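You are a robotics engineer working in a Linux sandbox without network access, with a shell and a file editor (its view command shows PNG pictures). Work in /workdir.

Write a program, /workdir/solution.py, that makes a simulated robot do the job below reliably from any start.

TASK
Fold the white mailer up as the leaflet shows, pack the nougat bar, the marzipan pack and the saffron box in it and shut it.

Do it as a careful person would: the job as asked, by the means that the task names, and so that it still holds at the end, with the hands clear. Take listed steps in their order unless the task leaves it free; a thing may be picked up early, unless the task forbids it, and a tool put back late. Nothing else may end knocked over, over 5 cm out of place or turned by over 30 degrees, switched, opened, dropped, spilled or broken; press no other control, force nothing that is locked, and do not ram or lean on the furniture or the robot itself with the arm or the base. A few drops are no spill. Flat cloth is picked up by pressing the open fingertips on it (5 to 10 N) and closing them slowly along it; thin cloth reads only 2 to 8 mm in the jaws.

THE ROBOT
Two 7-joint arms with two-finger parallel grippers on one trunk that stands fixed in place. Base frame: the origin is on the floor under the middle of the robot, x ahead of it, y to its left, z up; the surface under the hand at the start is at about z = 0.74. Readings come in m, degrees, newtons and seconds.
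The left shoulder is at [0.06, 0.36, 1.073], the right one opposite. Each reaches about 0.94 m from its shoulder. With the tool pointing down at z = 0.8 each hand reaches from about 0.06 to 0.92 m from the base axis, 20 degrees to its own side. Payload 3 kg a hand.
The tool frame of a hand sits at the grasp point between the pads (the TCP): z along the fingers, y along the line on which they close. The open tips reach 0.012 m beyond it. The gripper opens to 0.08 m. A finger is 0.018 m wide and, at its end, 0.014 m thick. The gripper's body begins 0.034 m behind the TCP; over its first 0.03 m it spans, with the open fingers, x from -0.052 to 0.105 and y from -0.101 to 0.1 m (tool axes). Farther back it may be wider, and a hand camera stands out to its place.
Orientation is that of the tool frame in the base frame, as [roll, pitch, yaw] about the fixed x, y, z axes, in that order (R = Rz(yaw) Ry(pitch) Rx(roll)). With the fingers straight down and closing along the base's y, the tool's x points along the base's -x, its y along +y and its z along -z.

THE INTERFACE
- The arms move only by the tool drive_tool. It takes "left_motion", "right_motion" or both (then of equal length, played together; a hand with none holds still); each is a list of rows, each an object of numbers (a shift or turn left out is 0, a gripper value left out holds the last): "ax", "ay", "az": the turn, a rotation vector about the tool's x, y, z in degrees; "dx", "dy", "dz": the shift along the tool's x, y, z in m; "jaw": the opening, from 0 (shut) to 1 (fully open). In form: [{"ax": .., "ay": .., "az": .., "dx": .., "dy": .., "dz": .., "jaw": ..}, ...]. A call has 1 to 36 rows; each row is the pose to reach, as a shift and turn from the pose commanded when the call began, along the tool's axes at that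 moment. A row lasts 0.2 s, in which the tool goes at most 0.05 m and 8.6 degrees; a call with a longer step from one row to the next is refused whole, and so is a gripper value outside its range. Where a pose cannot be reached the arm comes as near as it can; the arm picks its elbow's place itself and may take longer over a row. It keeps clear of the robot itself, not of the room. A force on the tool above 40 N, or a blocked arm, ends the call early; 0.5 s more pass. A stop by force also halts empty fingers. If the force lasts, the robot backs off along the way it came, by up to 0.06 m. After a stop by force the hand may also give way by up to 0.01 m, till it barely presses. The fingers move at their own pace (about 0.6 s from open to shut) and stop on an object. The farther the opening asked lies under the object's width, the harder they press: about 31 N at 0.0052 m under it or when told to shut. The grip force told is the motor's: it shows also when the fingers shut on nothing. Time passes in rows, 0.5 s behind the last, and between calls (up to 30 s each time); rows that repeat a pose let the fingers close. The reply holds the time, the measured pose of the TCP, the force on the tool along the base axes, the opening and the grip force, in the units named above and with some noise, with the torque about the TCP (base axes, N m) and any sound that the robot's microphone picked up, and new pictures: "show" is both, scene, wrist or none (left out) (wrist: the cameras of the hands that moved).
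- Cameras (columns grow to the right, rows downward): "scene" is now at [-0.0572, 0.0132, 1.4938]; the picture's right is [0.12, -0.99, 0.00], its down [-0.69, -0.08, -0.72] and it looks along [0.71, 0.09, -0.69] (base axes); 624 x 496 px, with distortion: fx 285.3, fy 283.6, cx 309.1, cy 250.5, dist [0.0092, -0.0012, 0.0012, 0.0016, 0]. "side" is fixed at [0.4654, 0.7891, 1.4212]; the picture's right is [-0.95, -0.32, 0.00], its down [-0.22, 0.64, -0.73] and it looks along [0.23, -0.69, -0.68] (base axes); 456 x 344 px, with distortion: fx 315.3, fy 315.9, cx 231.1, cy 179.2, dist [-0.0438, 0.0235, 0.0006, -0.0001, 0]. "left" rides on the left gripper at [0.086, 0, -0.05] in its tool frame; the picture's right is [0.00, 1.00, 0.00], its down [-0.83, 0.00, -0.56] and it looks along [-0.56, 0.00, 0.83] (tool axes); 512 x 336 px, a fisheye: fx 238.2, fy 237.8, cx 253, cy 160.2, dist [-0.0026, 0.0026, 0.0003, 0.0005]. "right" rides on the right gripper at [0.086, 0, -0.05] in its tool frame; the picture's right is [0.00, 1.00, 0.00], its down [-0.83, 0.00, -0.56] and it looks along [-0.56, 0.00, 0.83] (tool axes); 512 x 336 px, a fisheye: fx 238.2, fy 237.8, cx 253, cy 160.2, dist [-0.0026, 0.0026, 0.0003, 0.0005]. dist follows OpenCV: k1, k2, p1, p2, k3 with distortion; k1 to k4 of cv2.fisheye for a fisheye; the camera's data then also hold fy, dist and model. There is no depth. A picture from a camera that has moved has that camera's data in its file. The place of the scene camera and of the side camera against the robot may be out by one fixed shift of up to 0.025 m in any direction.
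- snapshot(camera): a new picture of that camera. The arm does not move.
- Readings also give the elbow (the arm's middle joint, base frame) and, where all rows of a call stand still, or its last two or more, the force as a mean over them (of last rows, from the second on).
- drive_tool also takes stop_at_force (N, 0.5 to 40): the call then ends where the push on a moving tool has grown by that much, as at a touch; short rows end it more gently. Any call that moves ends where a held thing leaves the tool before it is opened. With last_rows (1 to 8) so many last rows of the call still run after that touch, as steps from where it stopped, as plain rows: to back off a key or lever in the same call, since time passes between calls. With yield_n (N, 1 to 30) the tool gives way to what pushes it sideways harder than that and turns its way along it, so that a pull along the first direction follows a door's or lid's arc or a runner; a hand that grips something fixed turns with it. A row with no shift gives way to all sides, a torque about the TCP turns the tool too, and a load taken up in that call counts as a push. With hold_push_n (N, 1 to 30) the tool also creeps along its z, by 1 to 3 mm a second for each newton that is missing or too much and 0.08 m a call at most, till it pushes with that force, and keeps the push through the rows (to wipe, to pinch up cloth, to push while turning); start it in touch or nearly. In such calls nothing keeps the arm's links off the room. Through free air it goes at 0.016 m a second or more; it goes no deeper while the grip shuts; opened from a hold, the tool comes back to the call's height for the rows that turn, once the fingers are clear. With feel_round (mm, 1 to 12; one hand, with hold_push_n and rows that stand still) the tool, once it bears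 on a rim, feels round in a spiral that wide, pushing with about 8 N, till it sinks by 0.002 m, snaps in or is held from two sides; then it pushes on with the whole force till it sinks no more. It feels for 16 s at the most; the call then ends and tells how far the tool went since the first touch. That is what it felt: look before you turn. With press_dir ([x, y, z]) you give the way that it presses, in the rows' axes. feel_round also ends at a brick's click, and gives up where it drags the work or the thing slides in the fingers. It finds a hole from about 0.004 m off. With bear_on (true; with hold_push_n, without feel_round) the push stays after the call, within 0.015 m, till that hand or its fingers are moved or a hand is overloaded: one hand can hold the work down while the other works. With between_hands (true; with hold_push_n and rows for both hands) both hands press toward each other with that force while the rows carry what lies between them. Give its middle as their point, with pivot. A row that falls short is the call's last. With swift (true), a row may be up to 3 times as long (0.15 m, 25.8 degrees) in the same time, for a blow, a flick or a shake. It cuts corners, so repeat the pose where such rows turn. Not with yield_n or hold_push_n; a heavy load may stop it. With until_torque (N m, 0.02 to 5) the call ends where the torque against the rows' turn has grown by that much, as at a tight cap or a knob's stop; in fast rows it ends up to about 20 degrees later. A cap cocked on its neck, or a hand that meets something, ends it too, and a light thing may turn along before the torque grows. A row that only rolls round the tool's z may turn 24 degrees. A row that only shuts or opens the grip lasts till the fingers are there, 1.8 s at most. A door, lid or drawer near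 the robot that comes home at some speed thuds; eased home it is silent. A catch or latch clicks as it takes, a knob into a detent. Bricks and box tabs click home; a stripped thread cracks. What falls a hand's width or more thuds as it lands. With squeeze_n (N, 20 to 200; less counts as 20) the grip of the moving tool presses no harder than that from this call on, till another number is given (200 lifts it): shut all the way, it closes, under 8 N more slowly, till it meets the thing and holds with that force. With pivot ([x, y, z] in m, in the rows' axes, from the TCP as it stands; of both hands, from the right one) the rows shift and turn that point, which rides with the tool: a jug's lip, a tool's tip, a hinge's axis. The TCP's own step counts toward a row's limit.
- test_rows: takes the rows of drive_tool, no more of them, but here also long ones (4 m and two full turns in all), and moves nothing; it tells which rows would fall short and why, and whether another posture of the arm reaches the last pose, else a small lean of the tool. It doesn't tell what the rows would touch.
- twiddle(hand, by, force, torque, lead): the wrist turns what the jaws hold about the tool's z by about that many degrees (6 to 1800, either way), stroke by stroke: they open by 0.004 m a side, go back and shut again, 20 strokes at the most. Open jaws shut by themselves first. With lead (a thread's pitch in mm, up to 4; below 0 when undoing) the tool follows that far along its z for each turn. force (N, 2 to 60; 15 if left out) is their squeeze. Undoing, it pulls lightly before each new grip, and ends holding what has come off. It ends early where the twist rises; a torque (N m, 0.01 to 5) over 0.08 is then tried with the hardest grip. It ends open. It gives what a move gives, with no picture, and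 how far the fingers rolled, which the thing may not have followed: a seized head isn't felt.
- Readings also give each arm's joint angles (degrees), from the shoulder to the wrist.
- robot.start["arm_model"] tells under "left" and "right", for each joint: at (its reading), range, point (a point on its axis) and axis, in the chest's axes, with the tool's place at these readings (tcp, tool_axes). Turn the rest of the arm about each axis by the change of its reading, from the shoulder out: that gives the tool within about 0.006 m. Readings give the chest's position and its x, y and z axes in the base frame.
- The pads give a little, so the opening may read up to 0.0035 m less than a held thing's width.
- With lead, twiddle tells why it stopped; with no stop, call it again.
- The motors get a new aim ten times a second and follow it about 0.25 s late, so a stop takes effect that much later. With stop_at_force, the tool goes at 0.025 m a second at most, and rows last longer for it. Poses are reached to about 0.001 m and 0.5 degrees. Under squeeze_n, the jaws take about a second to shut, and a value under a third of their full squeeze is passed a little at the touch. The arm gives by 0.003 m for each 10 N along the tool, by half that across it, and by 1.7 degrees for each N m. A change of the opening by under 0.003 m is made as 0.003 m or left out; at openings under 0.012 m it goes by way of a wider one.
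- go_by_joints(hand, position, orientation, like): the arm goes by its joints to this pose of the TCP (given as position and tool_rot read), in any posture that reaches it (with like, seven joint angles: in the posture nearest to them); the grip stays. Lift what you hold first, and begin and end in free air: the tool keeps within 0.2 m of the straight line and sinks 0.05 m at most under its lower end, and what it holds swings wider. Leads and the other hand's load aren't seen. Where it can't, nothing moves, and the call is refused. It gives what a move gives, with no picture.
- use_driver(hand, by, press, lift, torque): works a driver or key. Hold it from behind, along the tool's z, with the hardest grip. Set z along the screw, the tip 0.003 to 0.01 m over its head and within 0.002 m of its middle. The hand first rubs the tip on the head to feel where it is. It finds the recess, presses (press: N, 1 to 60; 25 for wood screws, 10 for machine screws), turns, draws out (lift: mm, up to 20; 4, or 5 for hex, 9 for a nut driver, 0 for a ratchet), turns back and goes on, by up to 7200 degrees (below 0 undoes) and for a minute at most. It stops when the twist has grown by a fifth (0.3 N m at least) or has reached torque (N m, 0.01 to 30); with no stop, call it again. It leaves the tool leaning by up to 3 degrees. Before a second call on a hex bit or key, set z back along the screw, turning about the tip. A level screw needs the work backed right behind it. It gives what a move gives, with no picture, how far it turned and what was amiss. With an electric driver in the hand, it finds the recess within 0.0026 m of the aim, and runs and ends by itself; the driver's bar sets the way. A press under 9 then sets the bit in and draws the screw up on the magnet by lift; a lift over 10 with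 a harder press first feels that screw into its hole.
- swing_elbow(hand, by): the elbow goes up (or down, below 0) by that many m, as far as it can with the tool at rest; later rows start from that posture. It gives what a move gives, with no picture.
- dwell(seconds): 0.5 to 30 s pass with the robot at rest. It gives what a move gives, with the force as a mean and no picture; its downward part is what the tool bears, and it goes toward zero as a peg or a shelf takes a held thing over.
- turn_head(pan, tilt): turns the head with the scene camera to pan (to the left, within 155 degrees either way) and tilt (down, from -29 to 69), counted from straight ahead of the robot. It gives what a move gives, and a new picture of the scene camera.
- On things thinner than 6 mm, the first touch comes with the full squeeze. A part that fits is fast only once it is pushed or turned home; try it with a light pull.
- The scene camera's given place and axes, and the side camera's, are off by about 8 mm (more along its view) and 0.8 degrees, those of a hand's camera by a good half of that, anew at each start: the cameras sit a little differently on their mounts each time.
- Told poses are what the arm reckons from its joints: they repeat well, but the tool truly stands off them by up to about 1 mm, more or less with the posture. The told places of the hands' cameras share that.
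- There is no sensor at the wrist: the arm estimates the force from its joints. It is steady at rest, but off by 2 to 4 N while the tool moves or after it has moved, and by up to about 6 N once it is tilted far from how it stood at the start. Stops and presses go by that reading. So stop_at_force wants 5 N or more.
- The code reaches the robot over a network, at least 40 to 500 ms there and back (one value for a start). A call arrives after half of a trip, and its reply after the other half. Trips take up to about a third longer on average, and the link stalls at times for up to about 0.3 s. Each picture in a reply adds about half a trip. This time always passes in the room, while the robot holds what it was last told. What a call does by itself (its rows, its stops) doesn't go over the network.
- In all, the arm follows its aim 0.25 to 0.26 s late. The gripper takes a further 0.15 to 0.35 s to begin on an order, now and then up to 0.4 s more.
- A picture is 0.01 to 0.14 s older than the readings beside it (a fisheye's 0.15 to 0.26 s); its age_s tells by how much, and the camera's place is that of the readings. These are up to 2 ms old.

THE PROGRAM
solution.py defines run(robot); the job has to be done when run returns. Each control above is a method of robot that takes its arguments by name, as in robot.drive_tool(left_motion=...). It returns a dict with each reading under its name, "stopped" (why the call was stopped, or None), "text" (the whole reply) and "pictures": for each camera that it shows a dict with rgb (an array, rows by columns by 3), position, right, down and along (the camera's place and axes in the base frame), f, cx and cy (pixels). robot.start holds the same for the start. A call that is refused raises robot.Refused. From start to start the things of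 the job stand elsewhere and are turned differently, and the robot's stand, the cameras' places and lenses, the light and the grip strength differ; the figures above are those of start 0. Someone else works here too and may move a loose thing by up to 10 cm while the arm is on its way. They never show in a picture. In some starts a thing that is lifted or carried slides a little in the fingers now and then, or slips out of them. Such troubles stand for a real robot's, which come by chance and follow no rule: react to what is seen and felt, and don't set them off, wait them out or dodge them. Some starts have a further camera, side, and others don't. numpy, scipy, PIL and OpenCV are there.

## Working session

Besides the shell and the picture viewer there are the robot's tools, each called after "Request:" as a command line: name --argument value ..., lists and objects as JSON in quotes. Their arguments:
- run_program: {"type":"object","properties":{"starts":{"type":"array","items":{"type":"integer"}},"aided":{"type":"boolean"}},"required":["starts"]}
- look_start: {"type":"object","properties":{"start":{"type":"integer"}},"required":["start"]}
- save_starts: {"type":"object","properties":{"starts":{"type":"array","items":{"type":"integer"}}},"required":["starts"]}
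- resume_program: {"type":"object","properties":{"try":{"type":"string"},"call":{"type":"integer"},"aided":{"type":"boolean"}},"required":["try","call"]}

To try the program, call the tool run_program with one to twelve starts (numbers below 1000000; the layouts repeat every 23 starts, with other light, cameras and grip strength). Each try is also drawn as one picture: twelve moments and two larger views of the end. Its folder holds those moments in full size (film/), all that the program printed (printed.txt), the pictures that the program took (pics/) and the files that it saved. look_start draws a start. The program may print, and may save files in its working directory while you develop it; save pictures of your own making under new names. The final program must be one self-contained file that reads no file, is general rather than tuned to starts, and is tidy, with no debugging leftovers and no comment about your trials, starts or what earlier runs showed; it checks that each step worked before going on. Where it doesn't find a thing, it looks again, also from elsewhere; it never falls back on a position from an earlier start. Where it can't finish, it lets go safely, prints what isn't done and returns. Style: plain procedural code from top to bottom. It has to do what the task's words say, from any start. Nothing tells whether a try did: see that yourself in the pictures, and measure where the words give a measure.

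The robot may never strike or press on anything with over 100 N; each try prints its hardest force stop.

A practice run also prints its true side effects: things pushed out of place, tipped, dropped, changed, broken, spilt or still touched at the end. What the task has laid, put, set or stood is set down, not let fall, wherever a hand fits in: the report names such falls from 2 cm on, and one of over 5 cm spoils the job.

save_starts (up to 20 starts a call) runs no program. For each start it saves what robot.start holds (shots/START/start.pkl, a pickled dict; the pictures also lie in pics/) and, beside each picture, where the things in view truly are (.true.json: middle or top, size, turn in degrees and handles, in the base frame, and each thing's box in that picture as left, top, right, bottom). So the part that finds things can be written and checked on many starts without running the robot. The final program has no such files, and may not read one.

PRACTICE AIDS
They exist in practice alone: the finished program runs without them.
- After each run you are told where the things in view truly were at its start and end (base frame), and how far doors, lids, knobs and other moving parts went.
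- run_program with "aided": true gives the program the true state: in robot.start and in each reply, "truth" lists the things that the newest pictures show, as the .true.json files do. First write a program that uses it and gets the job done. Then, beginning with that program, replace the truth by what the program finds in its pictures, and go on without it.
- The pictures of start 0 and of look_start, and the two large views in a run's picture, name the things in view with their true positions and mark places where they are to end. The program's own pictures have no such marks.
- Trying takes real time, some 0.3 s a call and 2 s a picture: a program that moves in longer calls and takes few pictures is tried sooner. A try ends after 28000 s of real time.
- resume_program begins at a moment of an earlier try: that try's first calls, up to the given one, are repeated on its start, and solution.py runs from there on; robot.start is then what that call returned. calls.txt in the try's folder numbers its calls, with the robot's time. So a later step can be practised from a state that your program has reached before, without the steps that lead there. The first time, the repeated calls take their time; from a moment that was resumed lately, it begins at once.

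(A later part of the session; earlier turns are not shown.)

Request:
run_program --starts '[77,83,81,69]'

```text
start 77: the program ran to its end; ended at 650 s after 277 calls; force stops 0; side effects: none; picture: runs/116_start77/film.png
truly, at the start (base frame, m): white mailer middle [0.541, 0.176, 0.741], turned 0.0 degrees; nougat bar middle [0.647, -0.013, 0.754], turned 1.0 degrees; white mailer inside top [0.542, 0.18, 0.743], turned 0.0 degrees; marzipan pack middle [0.648, -0.098, 0.755], turned 1.0 degrees; saffron box middle [0.65, -0.183, 0.754], turned 1.0 degrees; white mailer back wall middle [0.542, 0.266, 0.741], turned to -0.0 degrees (shut 90.0, open 0.0); white mailer lid middle [0.543, 0.354, 0.741], turned to -0.0 degrees (shut 90.0, open 0.0); white mailer right back ear middle [0.662, 0.264, 0.741], turned to 0.0 degrees (shut 90.0, open 0.0); white mailer left back ear middle [0.422, 0.265, 0.741], turned to 0.0 degrees (shut 90.0, open 0.0); white mailer right lid wing middle [0.655, 0.353, 0.741], turned to 0.0 degrees (shut 90.0, open 0.0); white mailer left lid wing middle [0.431, 0.355, 0.741], turned to 0.0 degrees (shut 90.0, open 0.0); white mailer tuck flap middle [0.543, 0.439, 0.741], turned to -0.0 degrees (shut 90.0, open 0.0); white mailer right outer wall middle [0.673, 0.175, 0.741], turned to -0.0 degrees (shut 90.0, open 0.0); white mailer left outer wall middle [0.409, 0.177, 0.741], turned to -0.0 degrees (shut 90.0, open 0.0); white mailer right wall top middle [0.71, 0.175, 0.741], turned to 0.0 degrees (shut 90.0, open 0.0); white mailer front wall middle [0.541, 0.086, 0.741], turned to 0.0 degrees (shut 90.0, open 0.0)
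truly, at the end (base frame, m): white mailer middle [0.529, 0.196, 0.741], turned -78.0 degrees; nougat bar middle [0.535, 0.194, 0.769], turned 101.0 degrees; white mailer inside top [0.533, 0.197, 0.743], turned -78.0 degrees; marzipan pack middle [0.524, 0.231, 0.752], turned 13.0 degrees; saffron box middle [0.529, 0.156, 0.751], turned 12.0 degrees; white mailer left wall top middle [0.509, 0.289, 0.808], turned to 91.3 degrees (shut 90.0, open 0.0); white mailer lid middle [0.529, 0.196, 0.807], turned to 90.9 degrees (shut 90.0, open 0.0); white mailer left lid wing middle [0.512, 0.282, 0.782], turned to 89.1 degrees (shut 90.0, open 0.0); white mailer left inner wall middle [0.51, 0.285, 0.775], turned to 88.0 degrees (shut 90.0, open 0.0); white mailer left outer wall middle [0.509, 0.292, 0.775], turned to 89.6 degrees (shut 90.0, open 0.0); white mailer left front ear middle [0.478, 0.283, 0.774], turned to 89.5 degrees (shut 90.0, open 0.0); white mailer left back ear middle [0.54, 0.295, 0.773], turned to 89.5 degrees (shut 90.0, open 0.0); white mailer tuck flap middle [0.476, 0.185, 0.775], turned to 88.8 degrees (shut 90.0, open 0.0); white mailer front wall middle [0.473, 0.184, 0.775], turned to 89.3 degrees (shut 90.0, open 0.0); white mailer back wall middle [0.584, 0.207, 0.775], turned to 91.1 degrees (shut 90.0, open 0.0); white mailer right wall top middle [0.548, 0.103, 0.808], turned to 91.3 degrees (shut 90.0, open 0.0)
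truly, parts that move: white mailer back wall turns from 90 (shut) to 0 (open) degrees: -0 at the start, -0 to 91.4 on the way, 91.1 at the end; white mailer lid turns from 90 (shut) to 0 (open) degrees: -0 at the start, -89.3 to 90.9 on the way, 90.9 at the end; white mailer right back ear turns from 90 (shut) to 0 (open) degrees: 0 at the start, 0 to 172 on the way, 89.5 at the end; white mailer left back ear turns from 90 (shut) to 0 (open) degrees: 0 at the start, 0 to 123.5 on the way, 89.5 at the end; white mailer right lid wing turns from 90 (shut) to 0 (open) degrees: 0 at the start, -15.1 to 94.7 on the way, 89.1 at the end; white mailer left lid wing turns from 90 (shut) to 0 (open) degrees: 0 at the start, -1.5 to 89.9 on the way, 89.1 at the end; white mailer tuck flap turns from 90 (shut) to 0 (open) degrees: -0 at the start, -0 to 152.4 on the way, 88.8 at the end; white mailer right outer wall turns from 90 (shut) to 0 (open) degrees: -0 at the start, -0 to 90.3 on the way, 89.6 at the end
The mailer is folded, packed and shut.

start 83: the program ran to its end; ended at 651 s after 284 calls; force stops 0; side effects: none; picture: runs/116_start83/film.png
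truly, at the start (base frame, m): white mailer middle [0.574, 0.238, 0.741], turned 25.0 degrees; nougat bar middle [0.481, -0.03, 0.754], turned -10.0 degrees; white mailer inside top [0.573, 0.242, 0.743], turned 25.0 degrees; marzipan pack middle [0.466, -0.114, 0.755], turned -10.0 degrees; saffron box middle [0.452, -0.198, 0.754], turned -10.0 degrees; white mailer back wall middle [0.536, 0.32, 0.741], turned to -0.0 degrees (shut 90.0, open 0.0); white mailer left back ear middle [0.428, 0.268, 0.741], turned to 0.0 degrees (shut 90.0, open 0.0); white mailer left lid wing middle [0.398, 0.353, 0.741], turned to 0.0 degrees (shut 90.0, open 0.0); white mailer lid middle [0.499, 0.4, 0.741], turned to -0.0 degrees (shut 90.0, open 0.0); white mailer left outer wall middle [0.455, 0.183, 0.741], turned to -0.0 degrees (shut 90.0, open 0.0); white mailer left wall top middle [0.421, 0.167, 0.741], turned to 0.0 degrees (shut 90.0, open 0.0); white mailer left inner wall middle [0.388, 0.152, 0.741], turned to 0.0 degrees (shut 90.0, open 0.0); white mailer right back ear middle [0.646, 0.369, 0.741], turned to 0.0 degrees (shut 90.0, open 0.0); white mailer front wall middle [0.612, 0.157, 0.741], turned to 0.0 degrees (shut 90.0, open 0.0); white mailer left front ear middle [0.503, 0.107, 0.741], turned to -0.0 degrees (shut 90.0, open 0.0); white mailer tuck flap middle [0.463, 0.477, 0.741], turned to -0.0 degrees (shut 90.0, open 0.0)
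truly, at the end (base frame, m): white mailer middle [0.442, 0.183, 0.741], turned -90.0 degrees; nougat bar middle [0.449, 0.18, 0.769], turned 89.0 degrees; white mailer inside top [0.446, 0.183, 0.743], turned -90.0 degrees; marzipan pack middle [0.445, 0.216, 0.752], turned 1.0 degrees; saffron box middle [0.434, 0.144, 0.751], turned -1.0 degrees; white mailer right wall top middle [0.442, 0.087, 0.809], turned to 90.1 degrees (shut 90.0, open 0.0); white mailer lid middle [0.442, 0.183, 0.807], turned to 90.7 degrees (shut 90.0, open 0.0); white mailer right lid wing middle [0.443, 0.095, 0.782], turned to 89.1 degrees (shut 90.0, open 0.0); white mailer right inner wall middle [0.442, 0.091, 0.776], turned to 89.3 degrees (shut 90.0, open 0.0); white mailer right outer wall middle [0.442, 0.084, 0.775], turned to 89.6 degrees (shut 90.0, open 0.0); white mailer right front ear middle [0.411, 0.087, 0.774], turned to 89.5 degrees (shut 90.0, open 0.0); white mailer right back ear middle [0.473, 0.088, 0.773], turned to 89.5 degrees (shut 90.0, open 0.0); white mailer tuck flap middle [0.388, 0.182, 0.775], turned to 89.0 degrees (shut 90.0, open 0.0); white mailer front wall middle [0.385, 0.182, 0.775], turned to 89.3 degrees (shut 90.0, open 0.0); white mailer back wall middle [0.498, 0.183, 0.775], turned to 91.1 degrees (shut 90.0, open 0.0); white mailer left wall top middle [0.442, 0.278, 0.809], turned to 90.2 degrees (shut 90.0, open 0.0)
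truly, parts that move: white mailer back wall turns from 90 (shut) to 0 (open) degrees: -0 at the start, -0 to 91.1 on the way, 91.1 at the end; white mailer left back ear turns from 90 (shut) to 0 (open) degrees: 0 at the start, 0 to 121.7 on the way, 89.5 at the end; white mailer left lid wing turns from 90 (shut) to 0 (open) degrees: 0 at the start, -1.2 to 90.3 on the way, 89.1 at the end; white mailer lid turns from 90 (shut) to 0 (open) degrees: -0 at the start, -87.4 to 90.7 on the way, 90.7 at the end; white mailer left outer wall turns from 90 (shut) to 0 (open) degrees: -0 at the start, -0 to 90.4 on the way, 89.6 at the end; white mailer left wall top turns from 90 (shut) to 0 (open) degrees: 0 at the start, 0 to 97.4 on the way, 90.2 at the end; white mailer left inner wall turns from 90 (shut) to 0 (open) degrees: 0 at the start, 0 to 109.9 on the way, 89.2 at the end; white mailer right back ear turns from 90 (shut) to 0 (open) degrees: 0 at the start, 0 to 171.9 on the way, 89.5 at the end
The mailer is folded, packed and shut.

start 81: the program ran to its end; ended at 567 s after 272 calls; force stops 0; side effects: none; picture: runs/116_start81/film.png
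truly, at the start (base frame, m): white mailer middle [0.618, 0.204, 0.741], turned -2.0 degrees; nougat bar middle [0.508, -0.145, 0.754], turned 110.0 degrees; white mailer inside top [0.618, 0.208, 0.743], turned -2.0 degrees; marzipan pack middle [0.588, -0.116, 0.755], turned 110.0 degrees; saffron box middle [0.668, -0.086, 0.754], turned 110.0 degrees; goods tray middle [0.588, -0.116, 0.746], turned 110.0 degrees; white mailer back wall middle [0.621, 0.294, 0.741], turned to -0.0 degrees (shut 90.0, open 0.0); white mailer left back ear middle [0.501, 0.296, 0.741], turned to 0.0 degrees (shut 90.0, open 0.0); white mailer lid middle [0.623, 0.383, 0.741], turned to -0.0 degrees (shut 90.0, open 0.0); white mailer left lid wing middle [0.511, 0.386, 0.741], turned to 0.0 degrees (shut 90.0, open 0.0); white mailer left outer wall middle [0.486, 0.208, 0.741], turned to -0.0 degrees (shut 90.0, open 0.0); white mailer left wall top middle [0.449, 0.209, 0.741], turned to 0.0 degrees (shut 90.0, open 0.0); white mailer right back ear middle [0.741, 0.289, 0.741], turned to 0.0 degrees (shut 90.0, open 0.0); white mailer tuck flap middle [0.626, 0.467, 0.741], turned to -0.0 degrees (shut 90.0, open 0.0); white mailer right lid wing middle [0.735, 0.379, 0.741], turned to 0.0 degrees (shut 90.0, open 0.0); white mailer left inner wall middle [0.413, 0.21, 0.741], turned to 0.0 degrees (shut 90.0, open 0.0)
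truly, at the end (base frame, m): white mailer middle [0.586, 0.158, 0.741], turned -91.0 degrees; nougat bar middle [0.588, 0.157, 0.769], turned 89.0 degrees; white mailer inside top [0.59, 0.157, 0.743], turned -91.0 degrees; marzipan pack middle [0.588, 0.192, 0.752], turned -3.0 degrees; saffron box middle [0.578, 0.12, 0.751], turned 0.0 degrees; white mailer left wall top middle [0.586, 0.253, 0.809], turned to 89.4 degrees (shut 90.0, open 0.0); white mailer lid middle [0.586, 0.158, 0.806], turned to 91.3 degrees (shut 90.0, open 0.0); white mailer left lid wing middle [0.588, 0.245, 0.781], turned to 89.1 degrees (shut 90.0, open 0.0); white mailer left inner wall middle [0.586, 0.249, 0.776], turned to 90.0 degrees (shut 90.0, open 0.0); white mailer left outer wall middle [0.587, 0.256, 0.775], turned to 89.6 degrees (shut 90.0, open 0.0); white mailer left front ear middle [0.555, 0.253, 0.774], turned to 89.5 degrees (shut 90.0, open 0.0); white mailer left back ear middle [0.617, 0.252, 0.773], turned to 89.5 degrees (shut 90.0, open 0.0); white mailer front wall middle [0.529, 0.158, 0.775], turned to 89.3 degrees (shut 90.0, open 0.0); white mailer tuck flap middle [0.532, 0.158, 0.774], turned to 88.3 degrees (shut 90.0, open 0.0); white mailer back wall middle [0.641, 0.157, 0.775], turned to 91.1 degrees (shut 90.0, open 0.0); white mailer right wall top middle [0.585, 0.062, 0.808], turned to 91.3 degrees (shut 90.0, open 0.0)
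truly, parts that move: white mailer back wall turns from 90 (shut) to 0 (open) degrees: -0 at the start, -0 to 91.7 on the way, 91.1 at the end; white mailer left back ear turns from 90 (shut) to 0 (open) degrees: 0 at the start, 0 to 122.9 on the way, 89.5 at the end; white mailer lid turns from 90 (shut) to 0 (open) degrees: -0 at the start, -88.5 to 91.3 on the way, 91.3 at the end; white mailer left lid wing turns from 90 (shut) to 0 (open) degrees: 0 at the start, 0 to 91.2 on the way, 89.1 at the end; white mailer left outer wall turns from 90 (shut) to 0 (open) degrees: -0 at the start, -0 to 90.4 on the way, 89.6 at the end; white mailer left wall top turns from 90 (shut) to 0 (open) degrees: 0 at the start, 0 to 94.1 on the way, 89.4 at the end; white mailer right back ear turns from 90 (shut) to 0 (open) degrees: 0 at the start, 0 to 171.9 on the way, 89.5 at the end; white mailer tuck flap turns from 90 (shut) to 0 (open) degrees: -0 at the start, -0.5 to 152.4 on the way, 88.3 at the end
The mailer is folded, packed and shut.

start 69: the program ran to its end; ended at 593 s after 273 calls; force stops 0; side effects: none; picture: runs/116_start69/film.png
truly, at the start (base frame, m): white mailer middle [0.637, 0.217, 0.741], turned -9.0 degrees; nougat bar middle [0.668, -0.096, 0.754], turned -27.0 degrees; white mailer inside top [0.638, 0.221, 0.743], turned -9.0 degrees; marzipan pack middle [0.63, -0.172, 0.755], turned -27.0 degrees; saffron box middle [0.591, -0.248, 0.754], turned -27.0 degrees; white mailer left wall top middle [0.47, 0.242, 0.741], turned to 0.0 degrees (shut 90.0, open 0.0); white mailer left inner wall middle [0.434, 0.247, 0.741], turned to 0.0 degrees (shut 90.0, open 0.0); white mailer left outer wall middle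 [0.506, 0.236, 0.741], turned to -0.0 degrees (shut 90.0, open 0.0); white mailer left front ear middle [0.505, 0.147, 0.741], turned to -0.0 degrees (shut 90.0, open 0.0); white mailer left back ear middle [0.531, 0.322, 0.741], turned to 0.0 degrees (shut 90.0, open 0.0); goods tray middle [0.63, -0.172, 0.746], turned -27.0 degrees; white mailer front wall middle [0.624, 0.128, 0.741], turned to 0.0 degrees (shut 90.0, open 0.0); white mailer left lid wing middle [0.553, 0.41, 0.741], turned to 0.0 degrees (shut 90.0, open 0.0); white mailer back wall middle [0.65, 0.306, 0.741], turned to -0.0 degrees (shut 90.0, open 0.0); white mailer lid middle [0.663, 0.393, 0.741], turned to -0.0 degrees (shut 90.0, open 0.0); white mailer right front ear middle [0.743, 0.111, 0.741], turned to -0.0 degrees (shut 90.0, open 0.0)
truly, at the end (base frame, m): white mailer middle [0.594, 0.14, 0.741], turned -87.0 degrees; nougat bar middle [0.598, 0.14, 0.769], turned 93.0 degrees; white mailer inside top [0.598, 0.14, 0.743], turned -87.0 degrees; marzipan pack middle [0.596, 0.174, 0.752], turned 3.0 degrees; saffron box middle [0.589, 0.101, 0.751], turned 2.0 degrees; white mailer left wall top middle [0.589, 0.235, 0.808], turned to 91.1 degrees (shut 90.0, open 0.0); white mailer lid middle [0.594, 0.14, 0.807], turned to 90.5 degrees (shut 90.0, open 0.0); white mailer left lid wing middle [0.59, 0.227, 0.782], turned to 89.1 degrees (shut 90.0, open 0.0); white mailer left inner wall middle [0.589, 0.231, 0.775], turned to 88.3 degrees (shut 90.0, open 0.0); white mailer left outer wall middle [0.589, 0.238, 0.775], turned to 89.6 degrees (shut 90.0, open 0.0); white mailer left front ear middle [0.557, 0.233, 0.774], turned to 89.5 degrees (shut 90.0, open 0.0); white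 mailer left back ear middle [0.619, 0.237, 0.773], turned to 89.5 degrees (shut 90.0, open 0.0); white mailer tuck flap middle [0.54, 0.137, 0.775], turned to 89.1 degrees (shut 90.0, open 0.0); white mailer front wall middle [0.537, 0.137, 0.775], turned to 89.3 degrees (shut 90.0, open 0.0); white mailer back wall middle [0.65, 0.143, 0.775], turned to 91.1 degrees (shut 90.0, open 0.0); white mailer right wall top middle [0.6, 0.045, 0.809], turned to 90.4 degrees (shut 90.0, open 0.0)
truly, parts that move: white mailer left wall top turns from 90 (shut) to 0 (open) degrees: 0 at the start, 0 to 97.4 on the way, 91.1 at the end; white mailer left inner wall turns from 90 (shut) to 0 (open) degrees: 0 at the start, 0 to 99.2 on the way, 88.3 at the end; white mailer left outer wall turns from 90 (shut) to 0 (open) degrees: -0 at the start, -0 to 90.4 on the way, 89.6 at the end; white mailer left front ear turns from 90 (shut) to 0 (open) degrees: -0 at the start, -37 to 161.6 on the way, 89.5 at the end; white mailer left back ear turns from 90 (shut) to 0 (open) degrees: 0 at the start, 0 to 122.7 on the way, 89.5 at the end; white mailer front wall turns from 90 (shut) to 0 (open) degrees: 0 at the start, 0 to 152.2 on the way, 89.3 at the end; white mailer left lid wing turns from 90 (shut) to 0 (open) degrees: 0 at the start, -0.9 to 89.1 on the way, 89.1 at the end; white mailer back wall turns from 90 (shut) to 0 (open) degrees: -0 at the start, -0 to 91.6 on the way, 91.1 at the end
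The mailer is folded, packed and shut.
```

View /workdir/runs/116_start83/film.png

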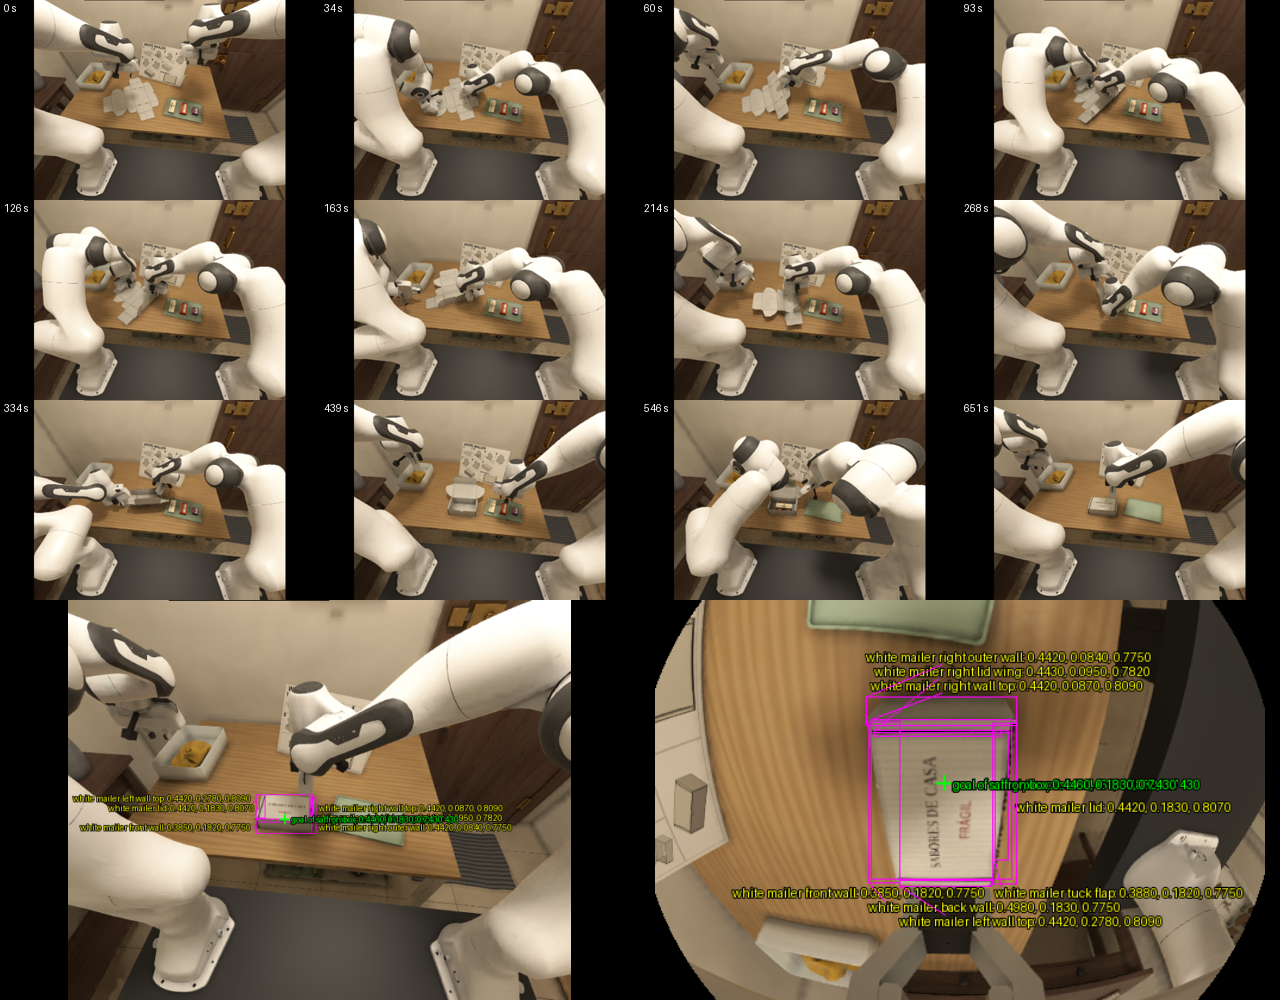

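```bash
cd /workdir && cp solution.py final_116.py && ./mk
```

```text
(no output)
```

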